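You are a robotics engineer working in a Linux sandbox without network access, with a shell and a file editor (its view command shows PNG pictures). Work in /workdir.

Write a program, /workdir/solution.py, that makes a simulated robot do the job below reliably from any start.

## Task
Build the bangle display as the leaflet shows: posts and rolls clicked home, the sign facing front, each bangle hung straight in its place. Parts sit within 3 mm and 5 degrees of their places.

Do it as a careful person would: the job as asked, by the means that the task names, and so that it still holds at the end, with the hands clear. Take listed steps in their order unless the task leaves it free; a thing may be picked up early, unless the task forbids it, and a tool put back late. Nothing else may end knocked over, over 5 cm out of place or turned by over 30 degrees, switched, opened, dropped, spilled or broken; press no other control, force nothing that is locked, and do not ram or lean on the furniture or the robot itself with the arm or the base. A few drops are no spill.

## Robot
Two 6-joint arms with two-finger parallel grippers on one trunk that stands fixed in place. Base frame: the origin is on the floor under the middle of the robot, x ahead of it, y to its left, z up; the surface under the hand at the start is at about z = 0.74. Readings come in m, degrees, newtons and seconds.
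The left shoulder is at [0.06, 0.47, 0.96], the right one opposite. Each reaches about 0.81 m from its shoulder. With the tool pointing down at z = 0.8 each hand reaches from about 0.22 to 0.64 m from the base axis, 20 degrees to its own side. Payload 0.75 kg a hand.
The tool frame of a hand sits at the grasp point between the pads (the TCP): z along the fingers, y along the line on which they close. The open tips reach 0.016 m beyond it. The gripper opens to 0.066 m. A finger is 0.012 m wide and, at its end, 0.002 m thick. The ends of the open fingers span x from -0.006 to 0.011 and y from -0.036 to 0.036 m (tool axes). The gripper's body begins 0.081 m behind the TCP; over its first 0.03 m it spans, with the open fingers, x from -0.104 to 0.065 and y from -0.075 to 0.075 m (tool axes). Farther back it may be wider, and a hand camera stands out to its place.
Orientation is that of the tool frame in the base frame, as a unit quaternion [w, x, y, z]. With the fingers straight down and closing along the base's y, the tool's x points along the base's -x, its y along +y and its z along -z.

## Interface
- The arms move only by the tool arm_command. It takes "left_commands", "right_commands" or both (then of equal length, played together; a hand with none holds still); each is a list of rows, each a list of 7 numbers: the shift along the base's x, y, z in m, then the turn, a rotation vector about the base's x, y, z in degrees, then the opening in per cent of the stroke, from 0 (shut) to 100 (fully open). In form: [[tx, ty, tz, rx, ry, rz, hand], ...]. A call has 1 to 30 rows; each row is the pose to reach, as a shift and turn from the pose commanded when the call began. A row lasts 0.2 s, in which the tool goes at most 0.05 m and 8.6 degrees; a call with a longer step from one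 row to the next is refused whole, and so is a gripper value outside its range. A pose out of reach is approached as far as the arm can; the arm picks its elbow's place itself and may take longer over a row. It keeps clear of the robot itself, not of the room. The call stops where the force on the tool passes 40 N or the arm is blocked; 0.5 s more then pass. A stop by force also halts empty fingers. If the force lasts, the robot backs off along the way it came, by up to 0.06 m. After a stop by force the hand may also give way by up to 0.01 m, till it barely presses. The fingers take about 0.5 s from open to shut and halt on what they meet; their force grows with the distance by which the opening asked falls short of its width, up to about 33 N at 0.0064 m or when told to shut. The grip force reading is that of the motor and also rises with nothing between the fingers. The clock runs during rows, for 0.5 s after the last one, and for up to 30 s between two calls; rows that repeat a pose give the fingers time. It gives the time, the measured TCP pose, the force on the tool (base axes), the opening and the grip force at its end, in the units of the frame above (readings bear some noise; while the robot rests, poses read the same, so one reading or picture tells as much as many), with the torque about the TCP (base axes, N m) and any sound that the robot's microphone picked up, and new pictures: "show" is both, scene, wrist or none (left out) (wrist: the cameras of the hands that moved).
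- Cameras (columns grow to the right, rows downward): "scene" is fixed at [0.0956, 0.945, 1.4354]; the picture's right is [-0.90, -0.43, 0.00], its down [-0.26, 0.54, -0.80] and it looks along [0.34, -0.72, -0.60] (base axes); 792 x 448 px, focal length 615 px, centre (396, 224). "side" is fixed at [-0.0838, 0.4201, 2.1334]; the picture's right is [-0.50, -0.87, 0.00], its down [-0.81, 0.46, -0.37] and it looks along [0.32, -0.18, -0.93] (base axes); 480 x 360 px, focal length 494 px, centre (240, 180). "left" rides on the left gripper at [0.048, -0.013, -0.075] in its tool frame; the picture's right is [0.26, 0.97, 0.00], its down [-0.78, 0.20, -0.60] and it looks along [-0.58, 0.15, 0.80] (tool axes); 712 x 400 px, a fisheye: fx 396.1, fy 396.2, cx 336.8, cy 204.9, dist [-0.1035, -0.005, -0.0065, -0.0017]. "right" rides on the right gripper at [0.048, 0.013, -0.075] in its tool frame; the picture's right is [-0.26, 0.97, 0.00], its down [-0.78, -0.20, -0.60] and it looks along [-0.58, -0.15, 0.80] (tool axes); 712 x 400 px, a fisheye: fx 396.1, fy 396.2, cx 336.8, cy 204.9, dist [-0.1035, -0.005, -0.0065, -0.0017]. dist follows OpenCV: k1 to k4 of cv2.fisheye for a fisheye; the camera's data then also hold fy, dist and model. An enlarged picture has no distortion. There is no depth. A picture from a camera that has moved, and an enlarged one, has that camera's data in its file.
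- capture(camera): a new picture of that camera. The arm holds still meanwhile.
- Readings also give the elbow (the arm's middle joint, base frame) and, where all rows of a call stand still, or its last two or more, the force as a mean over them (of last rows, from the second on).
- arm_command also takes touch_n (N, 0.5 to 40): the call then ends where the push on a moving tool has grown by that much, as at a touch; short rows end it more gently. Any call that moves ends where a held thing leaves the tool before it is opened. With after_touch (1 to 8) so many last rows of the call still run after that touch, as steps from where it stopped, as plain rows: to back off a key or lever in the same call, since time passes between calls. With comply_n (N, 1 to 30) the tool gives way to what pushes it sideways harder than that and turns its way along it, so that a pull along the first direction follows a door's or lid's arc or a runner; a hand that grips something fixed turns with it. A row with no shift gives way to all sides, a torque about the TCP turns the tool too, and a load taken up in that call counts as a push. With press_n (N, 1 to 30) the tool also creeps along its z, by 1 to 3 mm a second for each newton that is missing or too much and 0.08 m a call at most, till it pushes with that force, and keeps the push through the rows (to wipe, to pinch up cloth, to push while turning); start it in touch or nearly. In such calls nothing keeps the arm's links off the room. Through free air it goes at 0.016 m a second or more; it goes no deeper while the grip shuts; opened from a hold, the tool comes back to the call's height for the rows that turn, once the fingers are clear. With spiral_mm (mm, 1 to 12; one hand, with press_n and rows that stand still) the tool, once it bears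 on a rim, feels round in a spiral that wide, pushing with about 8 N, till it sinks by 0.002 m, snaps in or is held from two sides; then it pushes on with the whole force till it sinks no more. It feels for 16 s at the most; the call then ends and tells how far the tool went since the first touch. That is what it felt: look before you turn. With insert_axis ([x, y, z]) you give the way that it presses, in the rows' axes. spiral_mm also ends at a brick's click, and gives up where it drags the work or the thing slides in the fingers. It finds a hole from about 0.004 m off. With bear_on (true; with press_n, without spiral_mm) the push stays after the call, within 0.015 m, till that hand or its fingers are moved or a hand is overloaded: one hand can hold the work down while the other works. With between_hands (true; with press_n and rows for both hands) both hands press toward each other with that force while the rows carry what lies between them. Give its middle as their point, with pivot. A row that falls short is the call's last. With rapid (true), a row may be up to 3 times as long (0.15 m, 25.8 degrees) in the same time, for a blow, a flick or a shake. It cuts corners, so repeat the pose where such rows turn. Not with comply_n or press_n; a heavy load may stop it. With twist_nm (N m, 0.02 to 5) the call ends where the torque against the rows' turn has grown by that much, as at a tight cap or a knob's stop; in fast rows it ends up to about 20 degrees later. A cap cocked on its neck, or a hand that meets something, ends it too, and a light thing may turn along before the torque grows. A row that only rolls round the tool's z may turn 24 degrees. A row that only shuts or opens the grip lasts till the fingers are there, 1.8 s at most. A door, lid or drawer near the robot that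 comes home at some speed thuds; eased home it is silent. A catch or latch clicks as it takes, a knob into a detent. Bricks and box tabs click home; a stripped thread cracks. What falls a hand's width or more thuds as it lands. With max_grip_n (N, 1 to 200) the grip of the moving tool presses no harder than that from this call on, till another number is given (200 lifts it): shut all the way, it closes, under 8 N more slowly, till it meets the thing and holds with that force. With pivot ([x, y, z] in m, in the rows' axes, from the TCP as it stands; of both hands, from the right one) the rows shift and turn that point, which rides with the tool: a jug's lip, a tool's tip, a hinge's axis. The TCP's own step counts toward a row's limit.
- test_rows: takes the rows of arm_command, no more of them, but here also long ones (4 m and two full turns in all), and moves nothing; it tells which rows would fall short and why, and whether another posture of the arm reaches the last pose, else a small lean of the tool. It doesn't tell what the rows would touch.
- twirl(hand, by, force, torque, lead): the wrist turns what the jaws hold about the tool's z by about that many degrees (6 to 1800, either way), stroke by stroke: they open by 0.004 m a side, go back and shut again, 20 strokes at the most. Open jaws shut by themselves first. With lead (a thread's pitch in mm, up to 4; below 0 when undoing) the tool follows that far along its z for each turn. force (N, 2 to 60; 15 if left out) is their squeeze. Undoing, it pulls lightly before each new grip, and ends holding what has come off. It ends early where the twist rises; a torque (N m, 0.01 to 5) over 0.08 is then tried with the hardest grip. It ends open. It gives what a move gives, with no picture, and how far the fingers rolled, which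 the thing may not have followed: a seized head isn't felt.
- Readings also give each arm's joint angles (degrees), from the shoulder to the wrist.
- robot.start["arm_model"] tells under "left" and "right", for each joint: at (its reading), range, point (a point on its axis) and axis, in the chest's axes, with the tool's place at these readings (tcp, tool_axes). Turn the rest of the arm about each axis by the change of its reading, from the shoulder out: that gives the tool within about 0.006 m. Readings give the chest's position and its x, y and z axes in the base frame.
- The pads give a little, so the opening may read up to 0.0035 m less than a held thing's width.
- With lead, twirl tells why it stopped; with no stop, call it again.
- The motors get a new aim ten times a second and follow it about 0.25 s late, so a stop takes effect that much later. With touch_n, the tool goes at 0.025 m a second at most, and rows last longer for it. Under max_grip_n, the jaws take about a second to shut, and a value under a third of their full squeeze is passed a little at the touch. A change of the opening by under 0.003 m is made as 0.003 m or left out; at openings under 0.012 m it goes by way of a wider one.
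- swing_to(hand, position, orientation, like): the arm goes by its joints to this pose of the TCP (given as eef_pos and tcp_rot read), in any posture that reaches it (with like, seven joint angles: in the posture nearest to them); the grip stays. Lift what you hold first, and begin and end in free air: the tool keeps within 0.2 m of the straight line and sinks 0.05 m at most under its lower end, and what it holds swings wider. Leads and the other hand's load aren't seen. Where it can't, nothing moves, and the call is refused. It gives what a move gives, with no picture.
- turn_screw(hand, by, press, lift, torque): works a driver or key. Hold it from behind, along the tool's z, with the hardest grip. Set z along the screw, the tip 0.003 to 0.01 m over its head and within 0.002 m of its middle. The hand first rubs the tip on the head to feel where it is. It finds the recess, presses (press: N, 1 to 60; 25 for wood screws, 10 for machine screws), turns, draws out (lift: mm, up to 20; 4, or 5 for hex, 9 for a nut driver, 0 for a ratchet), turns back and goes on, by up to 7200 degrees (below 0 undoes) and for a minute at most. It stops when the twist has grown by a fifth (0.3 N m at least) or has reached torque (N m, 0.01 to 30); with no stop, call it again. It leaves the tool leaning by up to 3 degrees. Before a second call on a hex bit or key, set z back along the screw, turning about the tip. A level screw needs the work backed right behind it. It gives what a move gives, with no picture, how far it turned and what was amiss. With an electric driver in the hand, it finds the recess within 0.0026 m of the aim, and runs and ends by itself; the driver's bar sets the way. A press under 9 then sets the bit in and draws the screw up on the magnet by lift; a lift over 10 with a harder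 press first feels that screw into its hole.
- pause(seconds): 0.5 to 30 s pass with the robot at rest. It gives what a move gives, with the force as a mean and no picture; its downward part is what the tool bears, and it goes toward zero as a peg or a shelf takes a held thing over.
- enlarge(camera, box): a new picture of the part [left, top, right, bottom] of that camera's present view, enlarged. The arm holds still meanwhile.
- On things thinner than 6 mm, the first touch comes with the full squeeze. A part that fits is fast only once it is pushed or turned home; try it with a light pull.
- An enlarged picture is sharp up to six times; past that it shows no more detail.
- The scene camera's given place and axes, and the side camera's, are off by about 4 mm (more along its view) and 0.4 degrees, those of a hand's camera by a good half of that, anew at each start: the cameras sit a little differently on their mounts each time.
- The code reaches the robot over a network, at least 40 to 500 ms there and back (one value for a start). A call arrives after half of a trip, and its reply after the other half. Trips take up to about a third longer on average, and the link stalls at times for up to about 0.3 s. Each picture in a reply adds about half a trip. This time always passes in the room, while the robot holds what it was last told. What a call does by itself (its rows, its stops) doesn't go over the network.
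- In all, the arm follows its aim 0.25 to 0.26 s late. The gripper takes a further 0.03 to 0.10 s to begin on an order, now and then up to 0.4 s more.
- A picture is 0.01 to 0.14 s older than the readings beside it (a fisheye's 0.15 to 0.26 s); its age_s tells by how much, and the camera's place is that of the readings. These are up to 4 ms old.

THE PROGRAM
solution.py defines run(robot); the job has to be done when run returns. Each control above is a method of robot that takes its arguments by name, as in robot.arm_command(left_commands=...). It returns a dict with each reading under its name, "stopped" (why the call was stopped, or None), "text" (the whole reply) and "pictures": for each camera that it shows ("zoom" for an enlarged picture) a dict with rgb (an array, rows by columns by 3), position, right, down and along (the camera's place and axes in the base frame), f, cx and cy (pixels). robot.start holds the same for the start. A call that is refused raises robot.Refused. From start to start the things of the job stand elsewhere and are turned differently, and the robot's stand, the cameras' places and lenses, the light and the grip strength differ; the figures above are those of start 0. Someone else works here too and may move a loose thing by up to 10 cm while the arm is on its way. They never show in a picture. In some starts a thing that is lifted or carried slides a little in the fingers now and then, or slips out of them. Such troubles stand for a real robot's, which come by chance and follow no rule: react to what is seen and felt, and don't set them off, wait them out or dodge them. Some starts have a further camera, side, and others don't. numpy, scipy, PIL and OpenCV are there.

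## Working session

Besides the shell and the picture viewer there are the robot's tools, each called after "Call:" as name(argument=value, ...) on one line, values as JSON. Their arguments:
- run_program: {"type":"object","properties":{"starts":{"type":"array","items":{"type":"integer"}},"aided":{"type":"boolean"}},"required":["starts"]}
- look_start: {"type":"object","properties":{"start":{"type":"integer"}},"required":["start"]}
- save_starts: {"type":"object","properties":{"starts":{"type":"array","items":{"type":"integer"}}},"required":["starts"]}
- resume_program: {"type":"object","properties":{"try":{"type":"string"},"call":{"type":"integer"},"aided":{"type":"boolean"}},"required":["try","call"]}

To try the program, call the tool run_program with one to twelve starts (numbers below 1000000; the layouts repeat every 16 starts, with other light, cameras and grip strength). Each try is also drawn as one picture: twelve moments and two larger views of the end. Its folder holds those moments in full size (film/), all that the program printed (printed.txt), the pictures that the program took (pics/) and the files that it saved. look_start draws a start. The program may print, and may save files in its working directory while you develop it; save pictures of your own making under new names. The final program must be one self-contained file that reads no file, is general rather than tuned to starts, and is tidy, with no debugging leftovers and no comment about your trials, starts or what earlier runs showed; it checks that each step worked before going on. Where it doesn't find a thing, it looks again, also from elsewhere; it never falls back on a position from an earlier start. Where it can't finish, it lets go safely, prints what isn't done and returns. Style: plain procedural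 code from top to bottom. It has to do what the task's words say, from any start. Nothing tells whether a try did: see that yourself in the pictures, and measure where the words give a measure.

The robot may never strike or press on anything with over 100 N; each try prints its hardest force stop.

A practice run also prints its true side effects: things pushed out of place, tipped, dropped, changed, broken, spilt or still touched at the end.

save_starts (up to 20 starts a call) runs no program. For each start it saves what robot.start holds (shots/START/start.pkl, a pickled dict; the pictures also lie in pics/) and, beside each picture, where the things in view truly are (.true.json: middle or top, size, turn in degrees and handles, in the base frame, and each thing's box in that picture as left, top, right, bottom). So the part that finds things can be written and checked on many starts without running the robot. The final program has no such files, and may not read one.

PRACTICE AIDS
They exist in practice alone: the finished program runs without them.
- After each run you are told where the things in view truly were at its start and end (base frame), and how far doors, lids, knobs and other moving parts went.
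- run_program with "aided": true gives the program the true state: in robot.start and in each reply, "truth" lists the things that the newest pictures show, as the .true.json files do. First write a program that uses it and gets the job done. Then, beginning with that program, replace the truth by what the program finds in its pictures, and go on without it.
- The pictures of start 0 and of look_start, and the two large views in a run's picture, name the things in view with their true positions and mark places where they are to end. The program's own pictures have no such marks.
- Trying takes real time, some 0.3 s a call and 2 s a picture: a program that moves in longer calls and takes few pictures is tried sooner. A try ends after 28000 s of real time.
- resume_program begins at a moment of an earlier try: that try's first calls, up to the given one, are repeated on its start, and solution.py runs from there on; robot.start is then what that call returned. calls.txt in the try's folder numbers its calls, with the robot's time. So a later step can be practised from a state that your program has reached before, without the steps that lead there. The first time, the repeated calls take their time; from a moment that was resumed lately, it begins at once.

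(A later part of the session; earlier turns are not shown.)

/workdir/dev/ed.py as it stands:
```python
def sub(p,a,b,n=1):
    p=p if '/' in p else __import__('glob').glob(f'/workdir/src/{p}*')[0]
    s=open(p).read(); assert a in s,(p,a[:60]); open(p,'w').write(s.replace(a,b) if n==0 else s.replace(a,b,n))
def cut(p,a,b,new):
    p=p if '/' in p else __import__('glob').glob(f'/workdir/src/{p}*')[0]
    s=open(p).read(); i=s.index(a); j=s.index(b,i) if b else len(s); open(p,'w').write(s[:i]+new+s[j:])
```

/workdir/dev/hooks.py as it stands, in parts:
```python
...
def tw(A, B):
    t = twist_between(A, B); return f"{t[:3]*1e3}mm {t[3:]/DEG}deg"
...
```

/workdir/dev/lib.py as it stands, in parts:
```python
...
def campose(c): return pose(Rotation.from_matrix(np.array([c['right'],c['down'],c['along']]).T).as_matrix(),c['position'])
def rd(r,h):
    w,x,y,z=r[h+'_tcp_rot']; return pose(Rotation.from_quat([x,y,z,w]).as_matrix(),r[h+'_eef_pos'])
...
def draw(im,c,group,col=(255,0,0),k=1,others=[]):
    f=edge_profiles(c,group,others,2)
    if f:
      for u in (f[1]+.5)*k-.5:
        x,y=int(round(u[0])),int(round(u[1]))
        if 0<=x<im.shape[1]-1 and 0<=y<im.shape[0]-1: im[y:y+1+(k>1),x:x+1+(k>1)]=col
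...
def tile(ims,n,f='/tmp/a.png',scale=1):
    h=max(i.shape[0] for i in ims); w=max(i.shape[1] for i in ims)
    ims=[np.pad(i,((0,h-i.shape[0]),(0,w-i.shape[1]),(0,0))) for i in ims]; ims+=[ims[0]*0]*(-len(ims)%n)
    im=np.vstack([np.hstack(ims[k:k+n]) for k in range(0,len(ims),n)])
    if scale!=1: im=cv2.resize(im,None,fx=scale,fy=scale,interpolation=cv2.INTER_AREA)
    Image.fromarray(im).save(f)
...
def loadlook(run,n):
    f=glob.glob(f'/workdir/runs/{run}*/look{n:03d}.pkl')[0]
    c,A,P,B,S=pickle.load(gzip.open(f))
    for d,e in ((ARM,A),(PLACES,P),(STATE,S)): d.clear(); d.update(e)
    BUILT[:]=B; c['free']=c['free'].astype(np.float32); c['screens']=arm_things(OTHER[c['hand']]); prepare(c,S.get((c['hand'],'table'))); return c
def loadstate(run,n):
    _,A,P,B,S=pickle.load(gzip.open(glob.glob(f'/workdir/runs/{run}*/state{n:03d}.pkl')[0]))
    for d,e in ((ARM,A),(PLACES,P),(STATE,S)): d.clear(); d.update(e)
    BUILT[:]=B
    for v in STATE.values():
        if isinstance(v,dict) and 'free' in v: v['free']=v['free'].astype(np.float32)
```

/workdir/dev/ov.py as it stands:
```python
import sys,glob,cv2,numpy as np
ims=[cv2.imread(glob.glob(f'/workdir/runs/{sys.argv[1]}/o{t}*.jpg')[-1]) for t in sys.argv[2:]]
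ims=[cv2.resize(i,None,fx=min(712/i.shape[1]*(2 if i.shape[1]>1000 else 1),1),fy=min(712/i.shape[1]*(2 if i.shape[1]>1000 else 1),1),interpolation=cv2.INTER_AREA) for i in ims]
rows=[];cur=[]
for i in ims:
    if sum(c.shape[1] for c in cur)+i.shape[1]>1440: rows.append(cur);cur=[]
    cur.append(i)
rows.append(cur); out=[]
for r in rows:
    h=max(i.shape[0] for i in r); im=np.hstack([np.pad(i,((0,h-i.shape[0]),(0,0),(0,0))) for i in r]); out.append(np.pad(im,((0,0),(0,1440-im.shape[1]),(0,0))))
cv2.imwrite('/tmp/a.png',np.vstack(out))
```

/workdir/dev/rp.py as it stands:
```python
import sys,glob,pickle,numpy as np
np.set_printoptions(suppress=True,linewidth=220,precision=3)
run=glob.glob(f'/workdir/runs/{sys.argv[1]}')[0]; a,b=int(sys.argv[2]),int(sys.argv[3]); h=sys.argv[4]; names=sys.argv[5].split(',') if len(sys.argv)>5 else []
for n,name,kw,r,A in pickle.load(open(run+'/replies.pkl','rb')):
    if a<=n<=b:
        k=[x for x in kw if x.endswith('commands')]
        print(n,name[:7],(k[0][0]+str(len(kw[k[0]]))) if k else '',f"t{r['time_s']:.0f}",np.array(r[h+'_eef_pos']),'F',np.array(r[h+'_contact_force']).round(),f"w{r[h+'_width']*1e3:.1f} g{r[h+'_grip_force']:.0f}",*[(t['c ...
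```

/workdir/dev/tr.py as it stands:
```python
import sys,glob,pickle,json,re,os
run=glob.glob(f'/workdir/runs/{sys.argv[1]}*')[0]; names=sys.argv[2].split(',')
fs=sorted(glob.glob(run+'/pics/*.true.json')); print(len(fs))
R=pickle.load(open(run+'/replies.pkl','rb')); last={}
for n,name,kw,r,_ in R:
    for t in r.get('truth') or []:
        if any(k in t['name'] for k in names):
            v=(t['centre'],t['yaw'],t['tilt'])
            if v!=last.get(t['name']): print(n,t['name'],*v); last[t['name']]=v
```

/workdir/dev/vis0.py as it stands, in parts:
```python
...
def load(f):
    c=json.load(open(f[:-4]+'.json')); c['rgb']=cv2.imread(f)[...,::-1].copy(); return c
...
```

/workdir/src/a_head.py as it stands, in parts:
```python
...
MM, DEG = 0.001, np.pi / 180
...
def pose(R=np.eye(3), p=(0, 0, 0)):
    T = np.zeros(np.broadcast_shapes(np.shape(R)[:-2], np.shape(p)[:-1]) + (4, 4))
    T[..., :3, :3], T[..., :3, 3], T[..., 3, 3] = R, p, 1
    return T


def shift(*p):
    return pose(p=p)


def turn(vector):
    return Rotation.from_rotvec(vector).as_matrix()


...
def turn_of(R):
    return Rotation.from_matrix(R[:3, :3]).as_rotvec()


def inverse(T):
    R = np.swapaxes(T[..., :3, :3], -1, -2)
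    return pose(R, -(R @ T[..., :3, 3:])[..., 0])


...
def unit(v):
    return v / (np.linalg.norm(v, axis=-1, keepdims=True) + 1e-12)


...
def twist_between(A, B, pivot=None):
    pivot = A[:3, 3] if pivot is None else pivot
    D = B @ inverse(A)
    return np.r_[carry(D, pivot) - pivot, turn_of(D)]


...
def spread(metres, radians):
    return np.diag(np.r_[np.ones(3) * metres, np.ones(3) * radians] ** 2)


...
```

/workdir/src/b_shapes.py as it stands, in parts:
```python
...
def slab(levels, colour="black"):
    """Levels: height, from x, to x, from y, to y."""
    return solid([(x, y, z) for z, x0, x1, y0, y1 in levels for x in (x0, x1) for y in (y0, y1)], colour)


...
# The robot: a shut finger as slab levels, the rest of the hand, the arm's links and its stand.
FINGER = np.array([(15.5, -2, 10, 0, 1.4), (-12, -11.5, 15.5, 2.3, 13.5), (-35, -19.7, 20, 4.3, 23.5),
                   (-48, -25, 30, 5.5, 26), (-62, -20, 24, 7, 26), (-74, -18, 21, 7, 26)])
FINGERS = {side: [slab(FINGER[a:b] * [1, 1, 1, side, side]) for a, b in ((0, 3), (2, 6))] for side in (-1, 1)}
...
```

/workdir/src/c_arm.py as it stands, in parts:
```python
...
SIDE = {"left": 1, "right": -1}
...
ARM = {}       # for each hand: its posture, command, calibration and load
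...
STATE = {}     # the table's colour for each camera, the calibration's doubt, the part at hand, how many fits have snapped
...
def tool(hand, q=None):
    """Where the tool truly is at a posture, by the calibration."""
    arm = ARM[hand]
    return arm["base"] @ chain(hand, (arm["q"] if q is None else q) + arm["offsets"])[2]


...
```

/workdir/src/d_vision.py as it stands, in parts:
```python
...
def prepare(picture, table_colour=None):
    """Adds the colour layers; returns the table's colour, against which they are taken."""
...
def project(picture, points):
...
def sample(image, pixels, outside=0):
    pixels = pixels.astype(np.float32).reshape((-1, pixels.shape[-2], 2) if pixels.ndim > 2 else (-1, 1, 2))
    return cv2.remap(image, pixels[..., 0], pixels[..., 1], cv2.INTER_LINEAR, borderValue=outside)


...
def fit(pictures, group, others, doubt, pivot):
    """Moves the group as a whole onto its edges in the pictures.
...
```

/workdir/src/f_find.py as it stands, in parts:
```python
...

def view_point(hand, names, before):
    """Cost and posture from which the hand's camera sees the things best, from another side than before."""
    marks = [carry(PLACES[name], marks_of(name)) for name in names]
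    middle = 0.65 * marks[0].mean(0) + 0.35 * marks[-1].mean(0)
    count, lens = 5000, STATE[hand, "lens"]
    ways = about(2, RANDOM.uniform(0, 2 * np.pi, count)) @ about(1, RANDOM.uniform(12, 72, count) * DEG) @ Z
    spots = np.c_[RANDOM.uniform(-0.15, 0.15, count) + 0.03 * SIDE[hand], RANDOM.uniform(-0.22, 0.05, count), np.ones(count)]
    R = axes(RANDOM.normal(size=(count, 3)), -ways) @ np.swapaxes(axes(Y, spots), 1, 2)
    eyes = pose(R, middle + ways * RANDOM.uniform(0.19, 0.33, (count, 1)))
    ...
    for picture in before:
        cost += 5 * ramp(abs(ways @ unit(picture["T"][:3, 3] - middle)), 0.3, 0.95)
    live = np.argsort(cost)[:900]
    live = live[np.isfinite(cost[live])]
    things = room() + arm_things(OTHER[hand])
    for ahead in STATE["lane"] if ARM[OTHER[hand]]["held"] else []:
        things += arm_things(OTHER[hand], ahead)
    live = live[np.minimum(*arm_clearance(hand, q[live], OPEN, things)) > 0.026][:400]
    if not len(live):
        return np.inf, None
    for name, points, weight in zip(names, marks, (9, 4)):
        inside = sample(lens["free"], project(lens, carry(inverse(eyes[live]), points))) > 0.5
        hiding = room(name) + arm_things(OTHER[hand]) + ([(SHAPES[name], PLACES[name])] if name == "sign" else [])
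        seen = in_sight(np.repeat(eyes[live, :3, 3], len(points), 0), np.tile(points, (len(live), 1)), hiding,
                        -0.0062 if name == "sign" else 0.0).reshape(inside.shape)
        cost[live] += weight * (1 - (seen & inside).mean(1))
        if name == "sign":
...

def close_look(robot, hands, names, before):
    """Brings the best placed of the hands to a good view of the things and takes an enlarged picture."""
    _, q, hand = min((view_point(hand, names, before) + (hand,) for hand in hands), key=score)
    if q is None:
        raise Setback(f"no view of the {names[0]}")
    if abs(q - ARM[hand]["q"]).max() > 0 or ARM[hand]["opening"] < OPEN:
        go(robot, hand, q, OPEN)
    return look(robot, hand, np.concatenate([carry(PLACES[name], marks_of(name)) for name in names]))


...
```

View /tmp/a.png

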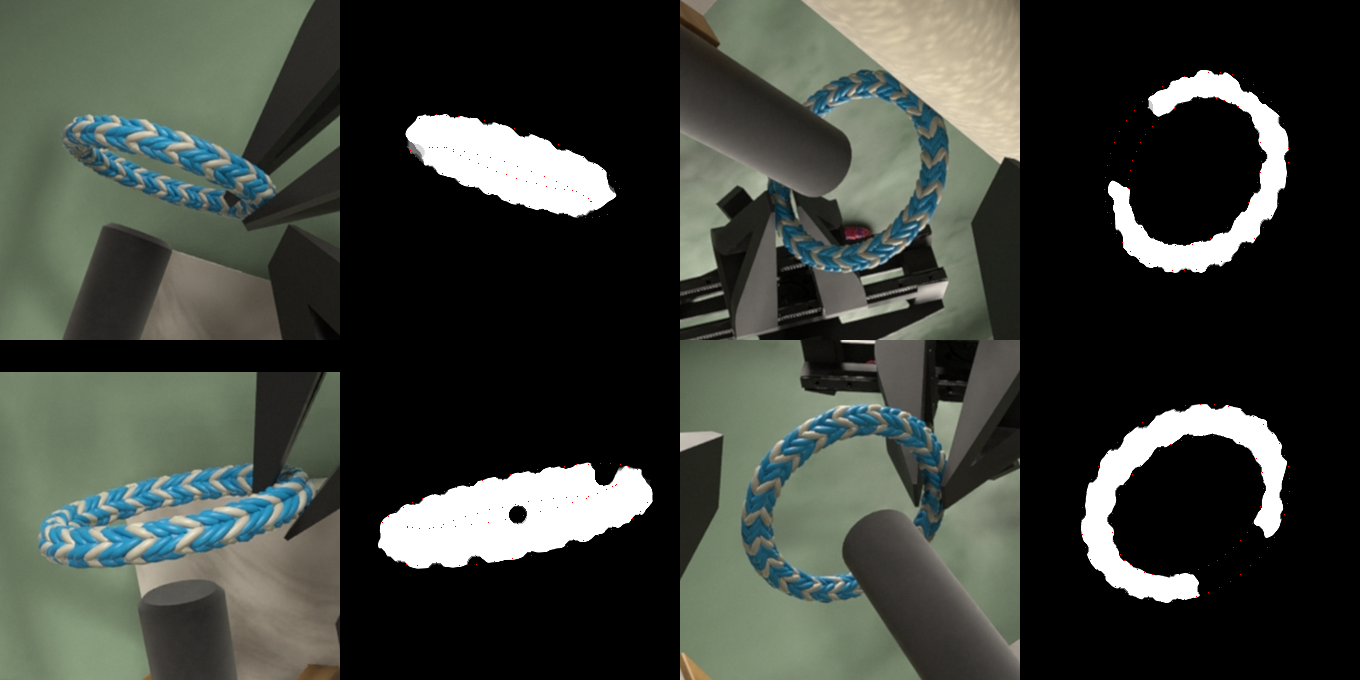

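```bash
cd /workdir && python3 dev/rp.py 013_start101 674 680 right "blue"; python3 dev/rp.py 013_start101 895 903 left "pink"; python3 dev/rp.py 013_start108 402 410 left "orange"; dev/lg 013_start104 555 700 'found|survey|free_h|grip|refine|anchor|locate '; python3 dev/tr.py 013_start107 green | tail -12 | tr '\n' ';'
```

```text
674 arm_com r8 t2121 [ 0.423 -0.006  0.818] F [-3. -3.  5.] w8.9 g33 ([0.434, 0.006, 0.853], 0.0, 90)
675 arm_com r8 t2124 [ 0.422 -0.007  0.818] F [-3. -3.  3.] w8.9 g32 ([0.433, 0.004, 0.854], 0.0, 90)
676 arm_com r8 t2126 [ 0.424 -0.007  0.818] F [-5. -4.  3.] w8.9 g33 ([0.434, 0.004, 0.854], 0.0, 90)
677 arm_com r5 t2128 [ 0.424 -0.007  0.814] F [-3. -2.  4.] w8.9 g33 ([0.435, 0.004, 0.85], 0.0, 90)
678 arm_com r3 t2130 [ 0.425 -0.007  0.814] F [-1. -2.  2.] w24.8 g0 ([0.435, 0.004, 0.849], -7.0, 89)
679 arm_com r12 t2134 [ 0.414 -0.051  0.816] F [ 4.  5. -4.] w24.8 g0 ([0.435, 0.004, 0.849], -7.0, 89)
680 arm_com r30 t2140 [ 0.471 -0.368  1.044] F [ 4.  0. -0.] w24.8 g0 ([0.435, 0.004, 0.849], -7.0, 89)
896 arm_com l8 t2813 [0.454 0.099 0.933] F [-3.  2.  2.] w9.7 g33 ([0.5, 0.096, 0.928], 180.0, 91)
897 arm_com l8 t2816 [0.454 0.099 0.934] F [-3.  2.  2.] w9.7 g33 ([0.5, 0.098, 0.929], -178.0, 91)
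898 arm_com l8 t2818 [0.454 0.1   0.933] F [-4.  3.  3.] w9.7 g33 ([0.5, 0.099, 0.928], -178.0, 90)
899 arm_com l5 t2820 [0.454 0.1   0.929] F [-3.  2.  2.] w9.7 g34 ([0.5, 0.099, 0.924], -177.0, 90)
900 arm_com l3 t2822 [0.455 0.101 0.929] F [-2.  2.  1.] w25.7 g0 ([0.5, 0.099, 0.924], -177.0, 90)
901 arm_com l11 t2825 [0.417 0.128 0.931] F [ 4. -3. -4.] w25.7 g0 ([0.5, 0.099, 0.924], -177.0, 90)
902 arm_com l30 t2832 [0.35  0.32  1.085] F [-0. -1. -3.] w25.7 g0 ([0.5, 0.099, 0.924], -177.0, 90)
903 arm_com l17 t2837 [0.361 0.404 1.089] F [-4. -0. -3.] w25.7 g0 ([0.5, 0.099, 0.924], -177.0, 90)
402 arm_com l8 t1025 [0.582 0.116 0.815] F [-4.  1.  4.] w9.6 g31 ([0.584, 0.097, 0.853], 1.0, 90)
403 arm_com l8 t1027 [0.581 0.117 0.814] F [-4.  2.  3.] w9.6 g31 ([0.584, 0.098, 0.853], 1.0, 90)
404 arm_com l8 t1029 [0.583 0.117 0.814] F [-4.  2.  3.] w9.6 g31 ([0.585, 0.098, 0.853], 1.0, 90)
405 arm_com l5 t1031 [0.582 0.117 0.811] F [-4.  1.  4.] w9.6 g31 ([0.584, 0.098, 0.85], 1.0, 90)
406 arm_com l3 t1033 [0.583 0.118 0.811] F [0. 1. 0.] w25.6 g0 ([0.585, 0.099, 0.85], 0.0, 90)
407 arm_com l11 t1036 [0.551 0.151 0.816] F [ 3. -2. -4.] w25.6 g0 ([0.585, 0.099, 0.85], 0.0, 90)
408 arm_com l30 t1042 [0.484 0.372 1.033] F [-1.  0. -3.] w25.6 g0 ([0.585, 0.099, 0.85], 0.0, 90)
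409 arm_com l10 t1045 [0.359 0.405 1.091] F [ 2. -0. -1.] w25.6 g0 ([0.585, 0.099, 0.85], 0.0, 90)
410 arm_com l3 t1046 [0.358 0.404 1.091] F [ 3. -2.  0.] w65.6 g0 ([0.585, 0.099, 0.85], 0.0, 90)
559 observed blue bangle [1.59 -1.13 5.86]mm [1.61 0.05 -2.24]deg truth ([0.438, -0.047, 0.855], 176.0, 92)
566 ease 7 [2.16 -2.43 0.97]mm [0.19 -0.01 -0.52]deg trim [0.3 -0.06 -0.03 0.6 0.36 -0.35]
566 let_go right t=1515
575 observed blue bangle [-0.22 -2.29 0.53]mm [0.26 -0. -0.32]deg truth ([0.436, -0.048, 0.849], 179.0, 90)
575 SETBACK the blue bangle sits badly
594 build_in blue bangle t=1592
599 located blue bangle [434. -52. 850.] err [-2. -4. 1.] z [0.56 -0.01 0.83] o599_062
602 observed blue bangle [-0.13 -2.24 0.52]mm [52.37 -0.57 171.89]deg truth ([0.436, -0.048, 0.849], 179.0, 90)
602 SETBACK the blue bangle sits badly
622 build_in blue bangle t=1667
626 located blue bangle [434. -52. 850.] err [-2. -4. 1.] z [-0.43 0. 0.9] o626_068
631 observed blue bangle [-0.22 -2.22 0.56]mm [-39.58 0.53 175.08]deg truth ([0.436, -0.048, 0.849], 179.0, 90)
631 SETBACK the blue bangle sits badly
650 build_in blue bangle t=1738
654 located blue bangle [434. -52. 849.] err [-2. -4. 0.] z [-0.43 0. 0.9] o654_074
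659 observed blue bangle [-0.13 -2.51 0.66]mm [-39.62 -0.26 175.21]deg truth ([0.436, -0.048, 0.849], 179.0, 90)
659 SETBACK the blue bangle sits badly
679 build_in blue bangle t=1824
683 located blue bangle [434. -52. 850.] err [-2. -4. 1.] z [0.8 -0.01 0.6] o683_080
683 pick blue bangle t=1837
683 choice right z [0.54 0.84 -0.04] y [-0.8 0.51 -0.32] at [16. 7. -35.] [44. 41. 129. -10. -77. -18.]
690 ease 3 [0.25 -0.61 -0.22]mm [-0.03 0.08 -0.04]deg trim [0.16 -0.07 -0.06 0.08 0.02 0.08]
694 put blue bangle t=1867
696 ease 1 [-0.74 -1. -1.01]mm [0.13 0.07 -0.04]deg trim [0. 0. 0. 0. 0. 0.]
556 green bangle [0.646, -0.051, 0.936] -2.0 90;560 green bangle [0.65, -0.053, 0.937] -2.0 90;561 green bangle [0.65, 0.006, 0.938] -2.0 90;562 green bangle [0.651, 0.005, 0.933] -2.0 90;563 green bangle [0.649, 0.006, 0.932] -3.0 90;564 green bangle [0.649, 0.007, 0.933] -3.0 90;568 green bangle [0.649, 0.006, 0.93] -3.0 90;569 green bangle [0.65, 0.006, 0.929] -3.0 90;570 green bangle [0.648, 0.006, 0.928] -3.0 90;571 green bangle [0.65, 0.005, 0.929] -3.0 90;573 green bangle [0.65, 0.006, 0.925] -3.0 90;574 green bangle [0.65, 0.006, 0.925] -2.0 90;
```

```bash
cd /workdir && dev/lg 013_start104 44 100 'survey|free_h' | cut -c1-150; python3 dev/rp.py 013_start104 93 99 left "short"; dev/lg 013_start104 335 348 | cut -c1-150; python3 dev/rp.py 013_start104 340 349 right "tall"; dev/lg 013_start107 150 162 | cut -c1-150
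```

```text
 47 refine sign 2 0.95 [0.43 0.15 0.16]mm [0.06 -0.22 -0.05]deg o047_005
 47 observed sign [-1.1 -2.78 30.28]mm [-7.14 5.86 0.43]deg truth ([0.402, 0.0, 0.798], -90.0, 10)
 48 ease 1 [-0.05 -0.59 0.47]mm [-0.31 0.03 0.37]deg trim [0.01 -0.16 0.13 -0.31 -0.29 0.06]
 50 bear 2 42 part-seat [1.53 1.81 2.01]mm [0.08 -0.18 0.12]deg F[-4.4 8. 6.] w10.9
 51 bear 0 5 part-seat [1.65 1.67 1.76]mm [-0.03 0.04 0.05]deg F[-1.5 6.8 6.2] w10.9
 51 let_go left t=144
 52 grip left 27 -> 26.7 0.0
 59 anchor left True 0.73 [-4.65 2.85 2.26]mm [0.8 0.24 0.44]deg 
 59 refine sign 2 0.61 [0.78 -2.17 1.97]mm [-0.9 -0.1 -1.42]deg o059_006
 59 observed sign [-0.7 -1.5 1.97]mm [-0.9 -0.1 -1.4]deg truth ([0.401, 0.0, 0.77], -91.0, 0)
 59 SETBACK the sign sits badly
 79 found sign [395. -4. 772.] [-6. -4. 2.]
 79 build_in sign t=216
 79 locate sign t=216
 81 anchor right True 0.72 [-2.82 -2.33 2.69]mm [-0.24 0.43 -0.34]deg 
 83 refine sign 2 0.87 [-1.41 -0.91 2.22]mm [0.2 9.62 0.1]deg o083_007
 83 refine sign 2 0.86 [-1.59 2.94 2.89]mm [-3.05 6.31 3.23]deg o083_008
 83 refine sign 2 0.87 [-0.82 2.37 1.16]mm [-5.58 0.35 0.07]deg o083_009
 83 refine sign 2 0.87 [2.11 1.27 -1.26]mm [0.85 0.15 1.12]deg o083_010
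 83 located sign [397. -3. 771.] err [-4. -3. 1.] z [-0. 0. 1.] o083_011
 88 refine sign 2 0.96 [-0.68 0.87 -0.35]mm [-0.01 0.6 -0.16]deg o088_012
 88 observed sign [-0.37 -0.28 0.36]mm [-0.07 0.6 -0.31]deg truth ([0.401, 0.0, 0.77], -91.0, 0)
 88 build_in short post t=246
 88 locate short post t=246
 90 located short post [401. 215. 752.] err [-7. -2. 5.] z [-0.05 1. 0.] o090_013
 90 pick short post t=251
 90 choice left z [0.02 -0.47 -0.88] y [-1. -0.05 0.01] at [-3. 0. 65.] [-21. 26. 118. -47. 33. -77.]
 94 refine short post 1 0.99 [-5.25 1.2 -2.95]mm [-0.02 1.43 0.13]deg o094_014
 98 >> arm_command stopped in row 8 (left hand): the force on the tool passed its limit at 40 N (the readings are from after the []
 98 SETBACK the left arm was stopped: stopped in row 8 (left hand): the force on the tool passed its limit at 40 N (the readings are from after the st
 98 let_go left t=275
 99 grip left 56 -> 55.5 0.0
93 arm_com l24 t266 [0.406 0.252 0.782] F [-4.  1.  2.] w65.7 g0 ([0.408, 0.217, 0.747], -178.0, 90)
95 arm_com l5 t268 [0.4   0.243 0.761] F [-3.  1.  2.] w39.7 g0 ([0.408, 0.217, 0.747], -178.0, 90)
96 arm_com l9 t271 [0.402 0.237 0.751] F [-12.  10.  21.] w38.4 g0 ([0.408, 0.217, 0.747], -178.0, 90)
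97 arm_com l8 t273 [0.402 0.237 0.751] F [-18.  16.  30.] w37.5 g0 ([0.408, 0.217, 0.747], -178.0, 90)
98 arm_com l8 t275 [0.402 0.237 0.752] F [-0. -0.  1.] w39.7 g0 ([0.408, 0.217, 0.747], -178.0, 90)
99 arm_com l3 t276 [0.4   0.237 0.752] F [-4.  2.  4.] w55.5 g0 ([0.408, 0.217, 0.747], -178.0, 90)
335 refine short post 2 0.94 [0.09 0.22 0.31]mm [0.15 0.11 0.56]deg o335_031
335 observed short post [0.08 0.1 0.31]mm [0.15 0.11 0.56]deg truth ([0.435, 0.001, 0.8], 90.0, 0)
335 build_in tall post t=860
335 locate tall post t=860
337 located tall post [508. -224. 749.] err [-3. -2. 1.] z [-0.13 -0.99 0.] o337_032
337 pick tall post t=866
337 choice right z [0.06 0.46 -0.88] y [0.99 -0.13 -0.] at [-8. 0. 118.] [13. 35. 96. 41. 46. 82.]
340 go off right [0.85 0.94 -0.34 3. -1.54 -2.21] [13. 35. 96. 41. 46. 82.]
341 refine tall post 1 0.95 [0.5 -0.96 1.33]mm [0.25 -0.18 -0.11]deg o341_033
348 SETBACK something holds the right hand back
348 free_hands t=898
348 let_go right t=898
340 arm_com r8 t882 [ 0.512 -0.263  0.796] F [-4. -0.  1.] w66.0 g0 ([0.511, -0.222, 0.748], -8.0, 90)
342 arm_com r4 t883 [ 0.514 -0.256  0.778] F [-6. -0.  2.] w45.9 g0 ([0.511, -0.222, 0.748], -8.0, 90)
343 arm_com r9 t886 [ 0.515 -0.248  0.762] F [-5. -2.  1.] w45.9 g0 ([0.511, -0.222, 0.748], -8.0, 90)
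344 arm_com r10 t888 [ 0.514 -0.253  0.767] F [-5. -2.  1.] w45.9 g0 ([0.511, -0.222, 0.748], -8.0, 90)
345 arm_com r9 t891 [ 0.514 -0.254  0.766] F [-4. -1.  2.] w45.9 g0 ([0.511, -0.222, 0.748], -8.0, 90)
346 arm_com r9 t893 [ 0.513 -0.255  0.767] F [-4. -2.  1.] w45.9 g0 ([0.511, -0.222, 0.748], -8.0, 90)
347 arm_com r8 t896 [ 0.514 -0.255  0.767] F [-6. -2.  2.] w45.9 g0 ([0.511, -0.222, 0.748], -8.0, 90)
348 arm_com r8 t898 [ 0.514 -0.254  0.768] F [-5. -0.  2.] w45.9 g0 ([0.511, -0.222, 0.748], -8.0, 90)
349 arm_com r3 t899 [ 0.514 -0.253  0.767] F [-5. -2.  2.] w62.0 g0 ([0.511, -0.222, 0.748], -8.0, 90)
151 ease 6 [-0.55 -0.14 2.]mm [0.18 -0.08 -0.02]deg trim [0. 0.08 -0.28 -0.04 0.14 0.15]
152 bear 1 7 part-seat [-3.21 0.99 2.37]mm [-0.25 0.96 0.4]deg F[-3.3 1.8 1.7] w23.0
153 bear 2 5 part-seat [1.33 -1.57 2.21]mm [-1.23 0.16 0.52]deg F[-3.3 2.5 3.8] w23.0
154 bear 4 2 part-seat [0.97 -1.33 2.05]mm [-2.02 0.82 1.33]deg F[-4.8 6.4 7.6] w23.0
155 bear 6 2 part-seat [1.11 -1.82 1.6]mm [-2.95 1.48 1.77]deg F[-4.4 4.8 10.9] w23.0
156 bear 8 2 part-seat [1.25 -2.93 1.59]mm [-3.57 1.65 2.01]deg F[-3. 4. 13.1] w23.0
157 >> arm_command ['heard: snap']
157 bear 10 2 part-seat [-2.41 -5.41 0.69]mm [-4.27 2.56 2.19]deg F[-3. 3. 15.3] w23.2
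158 bear 0.0 3 part-seat [3.58 0.93 0.07]mm [-0.78 -0.02 0.87]deg F[-4. 1.9 0.4] w23.0
158 let_go left t=395
159 grip left 39 -> 38.9 0.0
```

```bash
cd /workdir && cat > /tmp/t.py <<'E'
exec(open('/workdir/dev/lib.py').read())
for run in sorted(glob.glob('/workdir/runs/013*')):
    R=pickle.load(open(run+'/replies.pkl','rb')); txt=run[23:]
    for h in SIDE:
        M0=R[0][4][h]['mount']
        for k in (30,95,300):
            A=R[k][4][h]; txt+=f" {((A['mount'][:3,3]-M0[:3,3])*1e3).round().astype(int)}"
        txt+=f" {(A['offsets']/DEG).round(1)} |"
    print(txt)
E
python3 /tmp/t.py | sed 's/  */ /g; s/\[ /[/g'; python3 dev/ov.py 013_start104 090 094
```

```text
100 [1 0 0] [1 -1 1] [2 -2 -2] [-0.7 0.6 -0.2 1.9 1.3 -4.2] | [1 1 -3] [1 2 -3] [0 2 -3] [0.2 -0.1 -0.1 -1.5 1.5 -2.1] |
101 [0 1 0] [2 1 -3] [0 2 -3] [0.5 -0. -0.3 -0.6 0.9 2.3] | [1 1 -2] [0 1 -2] [1 1 -2] [0.1 0.3 -0.7 0.4 -1.1 3.2] |
103 [-1 0 0] [0 -1 1] [-1 1 5] [0.7 0.5 -0.4 -1.9 0.5 -0.5] | [2 -1 0] [4 -1 0] [5 -1 1] [-0.8 0.6 -0.5 3.4 -0. -2.4] |
104 [-1 1 -1] [-1 0 -2] [2 -1 -6] [0.5 -0.2 -0.1 -2.6 1.3 5.8] | [4 1 -1] [5 0 -1] [5 0 -1] [0.6 0.2 -0.3 -2.5 -1. 1.7] |
107 [0 0 0] [-1 -2 0] [1 -2 1] [0.3 -0.5 0.4 -1.4 0.1 -1. ] | [-1 -1 -1] [-1 1 -2] [0 -1 -3] [-0.3 -0.2 0.3 0.8 -0.7 -1.8] |
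108 [1 0 0] [1 -1 0] [-2 -1 4] [-0.5 0.1 -0. 0.6 -2.2 -0.2] | [0 0 0] [2 3 1] [2 3 1] [-0.5 -0.5 -0.1 1. 2.6 1.3] |
109 [1 1 1] [0 0 1] [-1 1 5] [0.4 -0.2 -0.5 -1.3 -0.7 -2.4] | [0 2 -3] [0 1 -2] [1 0 -4] [-1.2 0.1 -0.9 4.9 -1. 0.8] |
110 [3 2 -1] [3 2 -1] [3 2 -1] [-0.4 0.4 -1. 1.7 1.4 -0.6] | [-2 0 0] [-3 1 0] [-3 2 -3] [0.5 1. 0.7 -2. -0.4 0.2] |
96 [0 0 -1] [-1 0 0] [-3 0 1] [-0.6 -0.5 0.3 0.6 -0.1 -1.9] | [1 -2 0] [2 -3 3] [1 -2 2] [0.8 -0.7 0.2 -3.6 1.1 2.2] |
97 [0 1 0] [1 0 0] [1 -1 3] [-0.4 0.3 -0.1 0.8 1.5 -3.2] | [1 2 -2] [1 3 -2] [1 3 -2] [-0.1 0.1 -0.2 -0.4 2. 4. ] |Traceback (most recent call last):
  File "/tmp/t.py", line 7, in <module>
    A=R[k][4][h]; txt+=f" {((A['mount'][:3,3]-M0[:3,3])*1e3).round().astype(int)}"
      ~^^^
IndexError: list index out of range
```

View /tmp/a.png

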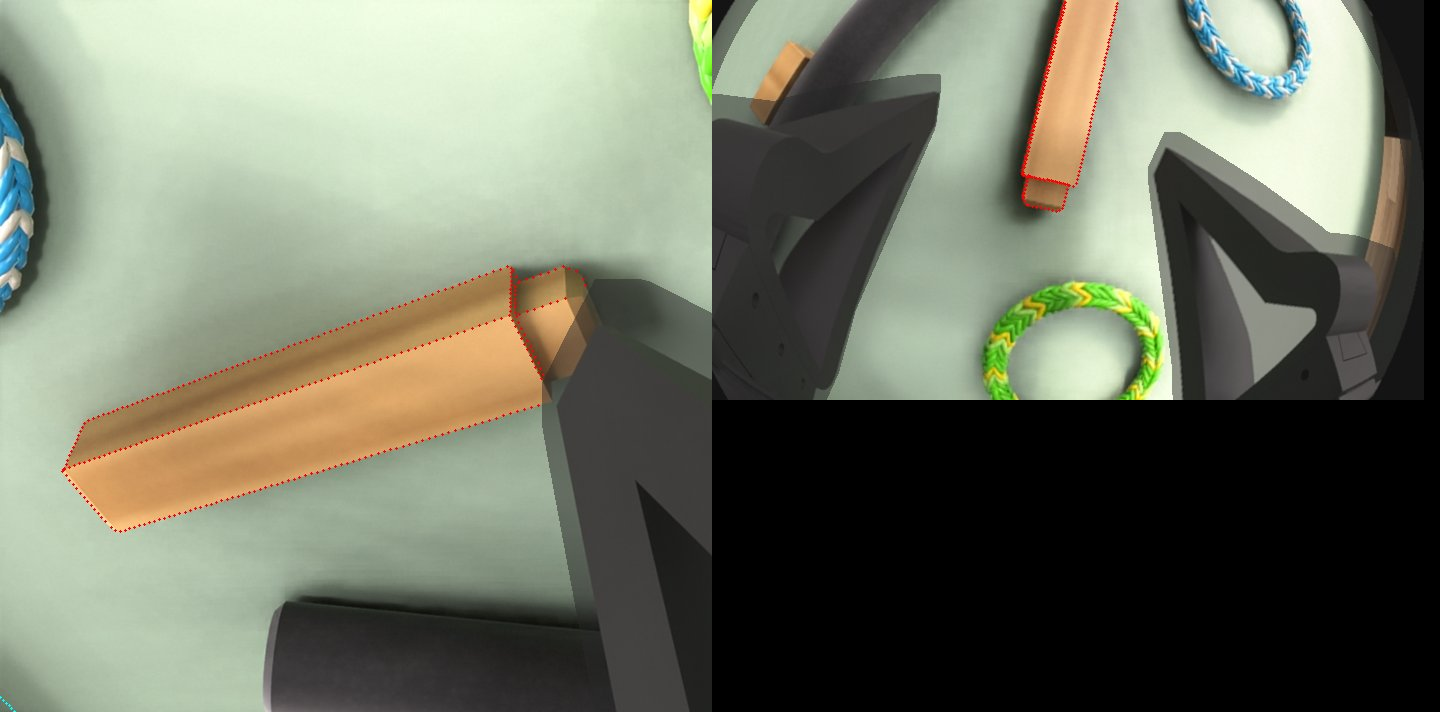

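```bash
cd /workdir && cat > /tmp/t.py <<'E'
exec(open('/workdir/dev/lib.py').read())
ims=[]
for s,h in ((0,'left'),(3,'right')):
    st=pickle.load(open(f'shots/{s}/start.pkl','rb')); c=dict(st['pictures'][h]); prepare(c); c['free']=np.ones(c['rgb'].shape[:2],np.float32); c['screens']=[]
    c['T']=inverse(rd(st,h))@campose(c); w=st[h+'_width']; print(w,c['T'][:3,3],c['f'])
    g=[(FINGERS[side][:1],shift(0,side*w/2,0)) for side in (-1,1)]
    m,share,left=fit([c],g,[],spread(.004,.2*DEG),c['T'][:3,3]); print(share,twist_between(c['T'],inverse(m)@c['T'])*1e3)
    im=cv2.resize((255*(c['rgb']/255)**.6).astype(np.uint8),None,fx=3,fy=3,interpolation=cv2.INTER_CUBIC); draw(im,c,[(a,m@T) for a,T in g],k=3); ims.append(im[150:850,330:1770])
tile(ims,1)
E
python3 /tmp/t.py
```

```text
0.066 [ 0.05 -0.01 -0.08] 396.1
0.6468646864686468 [ 1.11  3.12  6.95  0.04  2.11 -2.79]
0.0661 [ 0.05  0.01 -0.07] 396.1
0.6079734219269103 [ 0.92 -1.22  7.06 -1.74  2.21  2.46]
```

View /tmp/a.png

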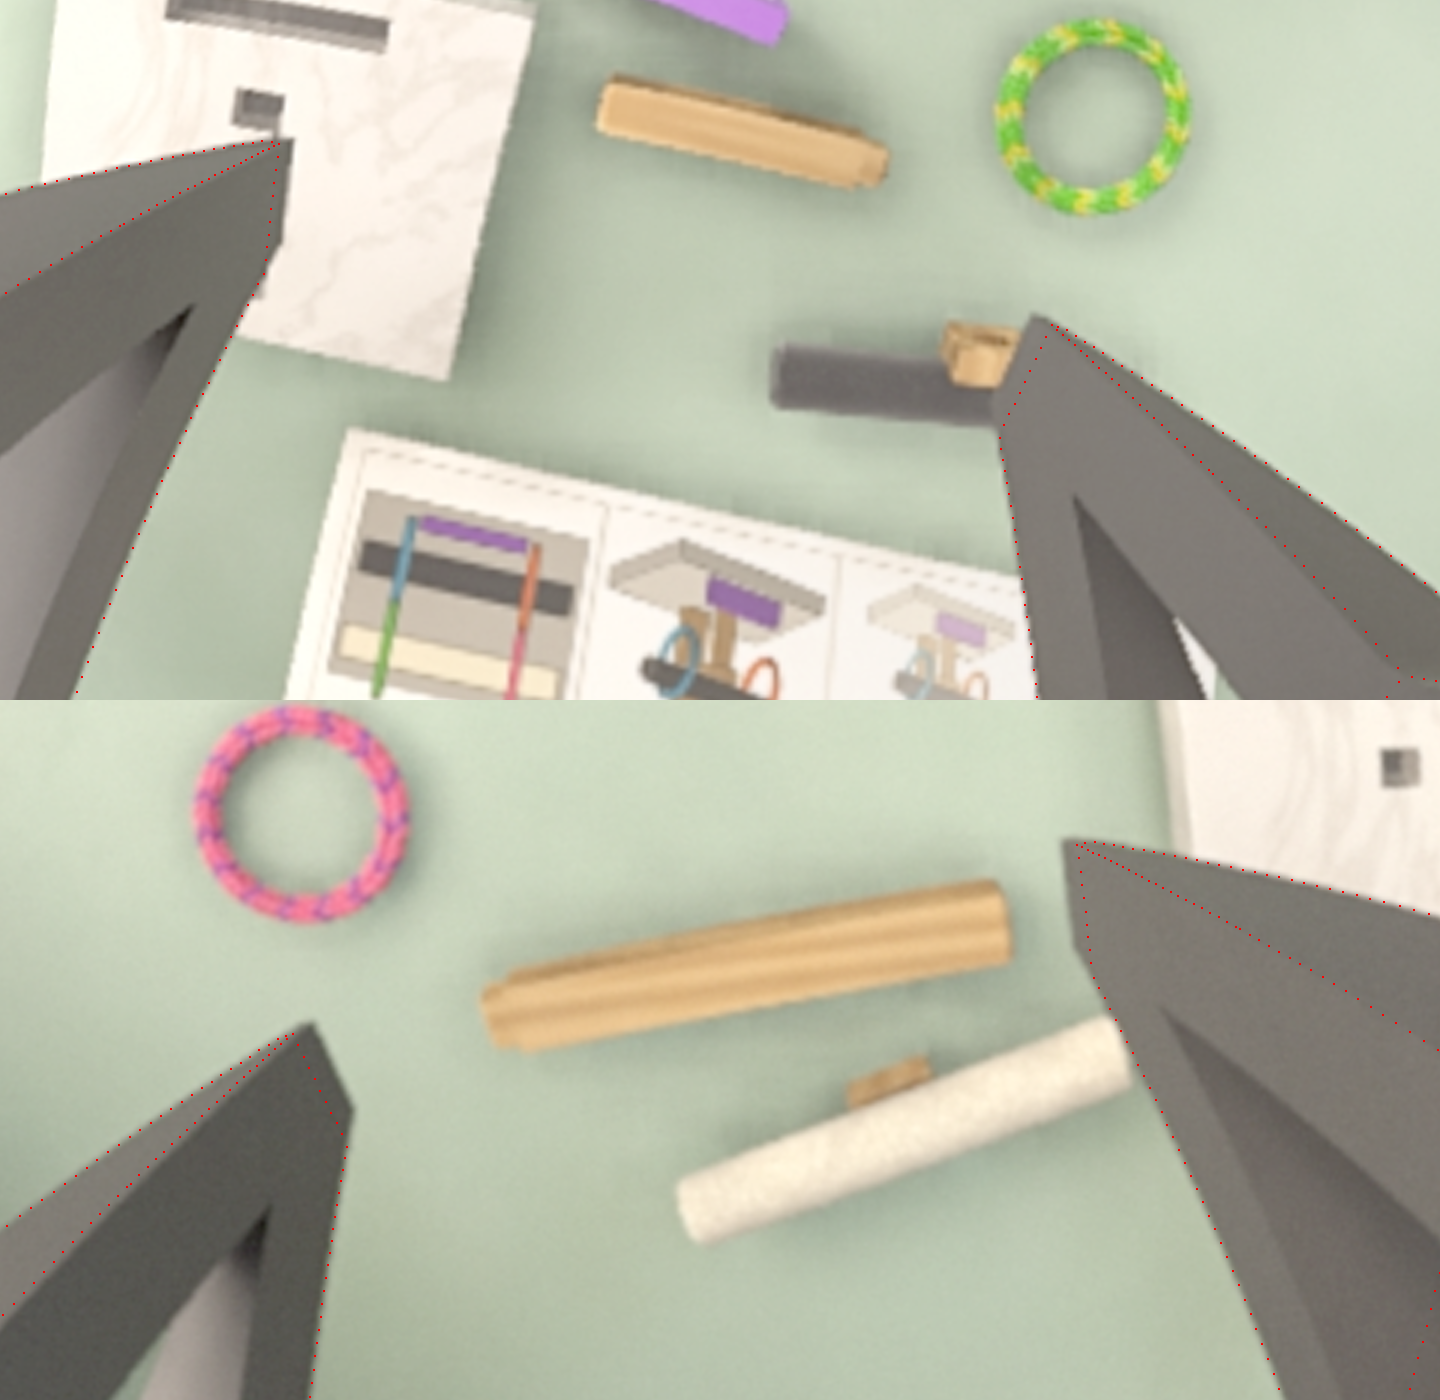

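```bash
cd /workdir && cat > /tmp/fb.py <<'E'
exec(open('/workdir/dev/lib.py').read())
from scipy.optimize import least_squares
P=[]
for s in range(16):
    st=pickle.load(open(f'shots/{s}/start.pkl','rb'))
    for h in SIDE:
        c=dict(st['pictures'][h]); prepare(c); c['free']=np.ones(c['rgb'].shape[:2],np.float32); c['screens']=[]; c['T0']=inverse(rd(st,h))@campose(c); c['w']=st[h+'_width']; c['h']=h; P.append(c)
def ends(p,side,w):
    z0,x0,x1,y0,y1,a0,a1,b0,b1=p; zb=-12
    E=np.array([[(x0,y0,z0),(x1,y0,z0)],[(x0,y0,z0),(a0,b0,zb)],[(x1,y1,z0),(a1,b1,zb)]])*MM
    E[...,1]=side*(E[...,1]+w/2); return E
p=np.array([15.5,-2,10,0,1.4,-11.5,15.5,2.3,13.5]); tw=np.zeros((32,6))
cam=lambda c,t: c['T0']@pose(turn(t[3:]),t[:3])
for k,c in enumerate(P):
    c['T']=c['T0']; m,sh,_=fit([c],[(FINGERS[side][:1],shift(0,side*c['w']/2,0)) for side in (-1,1)],[],spread(.004,.2*DEG),c['T'][:3,3]); D=inverse(c['T0'])@inverse(m)@c['T0']; tw[k]=np.r_[D[:3,3],turn_of(D)]
sig=np.array([.002,.002,.0035,.25*DEG,.25*DEG,.25*DEG]); U=np.linspace(.12,.88,10)
def geom(c,p,t):
    c['T']=cam(c,t); pts=np.concatenate([e[0]+U[:,None]*(e[1]-e[0]) for side in (-1,1) for e in ends(p,side,c['w'])]); way=np.concatenate([np.tile(unit(e[1]-e[0]),(10,1)) for side in (-1,1) for e in ends(p,side,c['w'])])
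    u=project(c,pts); a=unit(project(c,pts+1e-4*way)-u); return u,a[:,::-1]*[1,-1],a
for it,reach in enumerate((8,5,3)):
    for k,c in enumerate(P):
        u,n,a=geom(c,p,tw[k]); ac=np.arange(-reach-1,reach+1.01,.25); L=sum(sample(c['lab'],u[:,None]+ac[:,None]*n[:,None]+j*a[:,None]) for j in (-1,0,1))/3
        g=np.linalg.norm(L[:,8:]-L[:,:-8],axis=2); j=g.argmax(1); c['m']=u+n*ac[4:-4][j][:,None]; c['g']=g.max(1)/(g.max(1)+10)
    def res(v):
        r=[]
        for k,c in enumerate(P):
            t=v[9+6*k:15+6*k]*sig; u,n,a=geom(c,v[:9],t); d=((c['m']-u)*n).sum(1)*c['g']/.5; r+=[np.sign(d)*np.sqrt(2*np.log1p(d*d/2)),t/sig]
        return np.concatenate(r+[(v[:9]-[15.5,-2,10,0,1.4,-11.5,15.5,2.3,13.5])/[1,1,1,.3,.5,2,2,1,2]])
    S=np.zeros((32*66+9,201),bool); S[:,:9]=1
    for k in range(32): S[66*k:66*k+66,9+6*k:15+6*k]=1
    o=least_squares(res,np.r_[p,(tw/sig).ravel()],jac_sparsity=S,max_nfev=40); p=o.x[:9]; tw=o.x[9:].reshape(32,6)*sig
    print(p,np.median(abs(o.fun[:-9].reshape(32,66)[:,:60]))*.5)
for h in (0,1): print((tw[h::2,:3].mean(0)*1e3),(tw[h::2,:3].std(0)*1e3),tw[h::2,3:].mean(0)/DEG,tw[h::2,3:].std(0)/DEG)
print((tw[:,:3]*1e3).round(1).T)
E
python3 /tmp/fb.py
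```

```text
[ 15.09  -1.28   8.64  -0.11   1.85 -10.71  14.01   2.4   13.64] 0.10980963106990425
[ 15.13  -1.25   8.58  -0.11   1.87 -10.69  14.06   2.42  13.45] 0.09985659983042854
[ 15.14  -1.25   8.57  -0.11   1.88 -10.63  14.08   2.39  13.38] 0.09847896020377311
[ 0.86 -0.58  1.34] [1.36 1.54 2.15] [-0.    0.04 -0.03] [0.11 0.08 0.16]
[-0.14  0.55 -0.93] [1.38 1.58 2.34] [ 0.01 -0.01  0.07] [0.08 0.06 0.1 ]
[[ 3.1  0.7 -1.1  0.9  3.2  0.3 -1.1 -1.2  1.4  1.1  0.4  0.5  1.8 -1.7  1.1 -1.3 -0.8 -0.   1.1  0.4  2.3  0.9  0.7 -1.8  0.  -1.  -0.8  3.1  2.  -2.6  0.4 -0.4]
 [-1.7 -1.5 -0.6  0.3 -0.9 -0.9 -2.1 -2.  -0.9  0.3  1.1  0.3 -0.3 -2.1 -1.   0.2 -0.5  3.5  1.3  1.2  3.7  0.4  0.3  2.1 -1.5  3.  -1.8  0.8 -1.7  1.2 -2.7  2. ]
 [ 1.4 -1.5  0.9 -3.1  6.3 -0.5  1.1  1.1 -1.   2.6  0.7 -0.3  0.7 -1.5 -2.8 -0.5 -0.7 -1.9  5.   0.8  3.1 -4.3  0.8 -4.1  0.5  4.5  0.4 -1.5  1.7 -0.7  3.3 -4. ]]
```

```bash
cd /workdir && cat > /tmp/e.py <<'E'
exec(open('dev/ed.py').read())
cut('b','FINGER = np.array','BODY = ','''FINGER = np.array([(15.2, -1.25, 8.6, -0.1, 1.9), (-35, -18.6, 18.8, 4.5, 23.2), (-48, -25, 30, 5.5, 26),
                   (-62, -20, 24, 7, 26), (-74, -18, 21, 7, 26)])
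FINGERS = {side: [slab(levels * [1, 1, 1, side, side]) for levels in (FINGER[:2], FINGER[1:])] for side in (-1, 1)}
''')
E
python3 /tmp/e.py; cat > /tmp/t.py <<'E'
exec(open('/workdir/dev/lib.py').read())
for run in sorted(glob.glob('/workdir/runs/013*')):
    R=pickle.load(open(run+'/replies.pkl','rb')); txt=run[23:]
    for h in SIDE:
        M0=R[0][4][h]['mount']; k=0
        for f in sorted(glob.glob(run+'/look0[0-2]*.pkl')):
            c,A,*_=pickle.load(gzip.open(f))
            if c['hand']!=h or 'dist' not in c or k>1: continue
            k+=1; prepare(c); c['free']=np.ones(c['rgb'].shape[:2],np.float32); c['screens']=[]; c['T']=M0
            m,sh,left=fit([c],[(FINGERS[side][:1],shift(0,side*A[h]['width']/2,0)) for side in (-1,1)],[],spread(.003,.2*DEG),M0[:3,3])
            txt+=f" {sh:.2f}{(((inverse(m)@M0)[:3,3]-M0[:3,3])*1e3).round(1)}"
        txt+=f" ekf{((R[-1][4][h]['mount'][:3,3]-M0[:3,3])*1e3).round().astype(int)} |"
    print(txt)
print(np.sqrt(np.diag(left))*1e3)
E
python3 /tmp/t.py | sed 's/  */ /g; s/\[ /[/g'
```

```text
100 0.68[2.6 -2.4 -3.4] 0.70[2.6 -2.4 -3.5] ekf[2 -2 -2] | 0.44[0.3 1.5 -3.6] 0.70[0.4 1.7 -4.3] ekf[0 2 -3] |
101 0.68[-0.7 1.4 -2.8] 0.67[-0.7 1.4 -2.8] ekf[0 1 -3] | 0.61[0.8 0.8 -3. ] 0.69[0.9 0.6 -2.8] ekf[1 1 -2] |
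103 0.64[-1.8 0.5 4.2] 0.69[-1.8 0.5 4.2] ekf[-1 1 5] | 0.49[4.5 -1. -0.2] 0.70[4.5 -1. -0.1] ekf[5 -1 1] |
104 0.53[2.1 -1.3 -6.2] 0.61[2. -1.4 -6.2] ekf[2 -1 -6] | 0.57[4.4 0.3 -1.5] 0.68[4.5 0.1 -1.5] ekf[5 0 -1] |
107 0.62[-0.6 -1.2 2.5] 0.69[-0.5 -1.3 2.6] ekf[1 -1 2] | 0.51[-1.5 -1.1 -2.1] 0.70[-1.4 -1.1 -2.4] ekf[-1 0 -2] |
108 0.59[-1.7 -1.1 3.8] 0.69[-1.8 -1.1 4. ] ekf[-2 -2 5] | 0.53[2.1 2.6 -0. ] 0.69[2.2 2.6 0. ] ekf[2 3 1] |
109 0.65[-1.1 0.8 5. ] 0.70[-1.1 0.8 5. ] ekf[-1 1 6] | 0.57[1. -0.4 -3.3] 0.68[1. -0.5 -3.3] ekf[1 0 -4] |
110 0.59[3. 1.6 -2.5] 0.70[3. 1.6 -2.3] ekf[3 1 -2] | 0.50[-5. 1.7 0.5] 0.69[-4.9 1.5 0.5] ekf[-3 2 -2] |
96 0.68[-2.3 0.2 0.5] 0.66[-2.3 0.3 0.5] ekf[-3 0 2] | 0.68[1.4 -3.5 1. ] 0.70[1.4 -3.6 1. ] ekf[1 -2 1] |
97 0.62[-0. -0.6 1.5] 0.71[0. -0.6 1.6] ekf[0 -1 3] | 0.60[0.2 2.7 -1.3] 0.70[0.3 2.6 -1.2] ekf[1 3 -2] |
98 0.61[0.7 0.8 -2.5] 0.68[0.7 0.8 -2.5] ekf[1 1 -1] | 0.58[0.2 1.2 -2.5] 0.71[0.2 1.1 -2.8] ekf[0 2 -3] |
99 0.70[-2.1 -1. 1.5] 0.70[-2.1 -1.1 1.6] ekf[-2 -1 2] | 0.59[-0.8 0. -0.1] 0.69[-0.8 -0.2 -0.1] ekf[-1 0 0] |
[0.13 0.25 0.15 2.14 1.9 1.55]
```

```bash
cd /workdir && cat > /tmp/t.py <<'E'
exec(open('/workdir/dev/lib.py').read())
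loadstate('013_start101',271); lens={k:v for k,v in STATE.items() if isinstance(v,dict)}
c=loadlook('013_start101',285); STATE.update(lens)
print(ARM['right']['q']/DEG, ARM['left']['q']/DEG, tool('right')[:3,2])
import inspect
src=open('src/f_find.py').read(); i=src.index('def view_point'); j=src.index('def close_look')
exec(src[i:j].replace("    if not len(live):","    print('finite',np.isfinite(cost).sum(),'free',len(live))\n    if not len(live):"))
for k in range(3): print(view_point('left',['tall post','plinth'],[c]))
print(view_point('left',['tall post','plinth'],[]))
E
python3 /tmp/t.py; dev/lg 013_start104 288 299 | cut -c1-150
```

```text
[ 65.17  58.22  48.95 -83.55  63.64  98.27] [ -14.97   37.2    83.55  -70.06   61.43 -112.94] [ 0.97  0.01 -0.24]
finite 3369 free 1
(np.float64(10.73547142825124), array([-0.77, -0.  ,  2.06, -0.35,  0.66, -0.05]))
finite 3460 free 0
(inf, None)
finite 3363 free 1
(np.float64(10.240156248958137), array([-0.84, -0.05,  2.15, -0.18,  0.49, -0.21]))
finite 3358 free 210
(np.float64(3.2004238409333703), array([-0.26,  0.65,  1.46, -1.22,  1.07, -1.97]))
290 ease 2 [1.69 4.73 4.68]mm [-0.46 0.08 0.14]deg trim [0. 0. 0. 0. 0. 0.]
291 grip left 0 -> 16.7 33.0
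292 put short post t=738
295 ease 1 [0.47 0.39 -0.16]mm [-0.05 -0.12 -0.15]deg trim [0. 0. 0. 0. 0. 0.]
298 SETBACK no view of the short post
298 free_hands t=762
```

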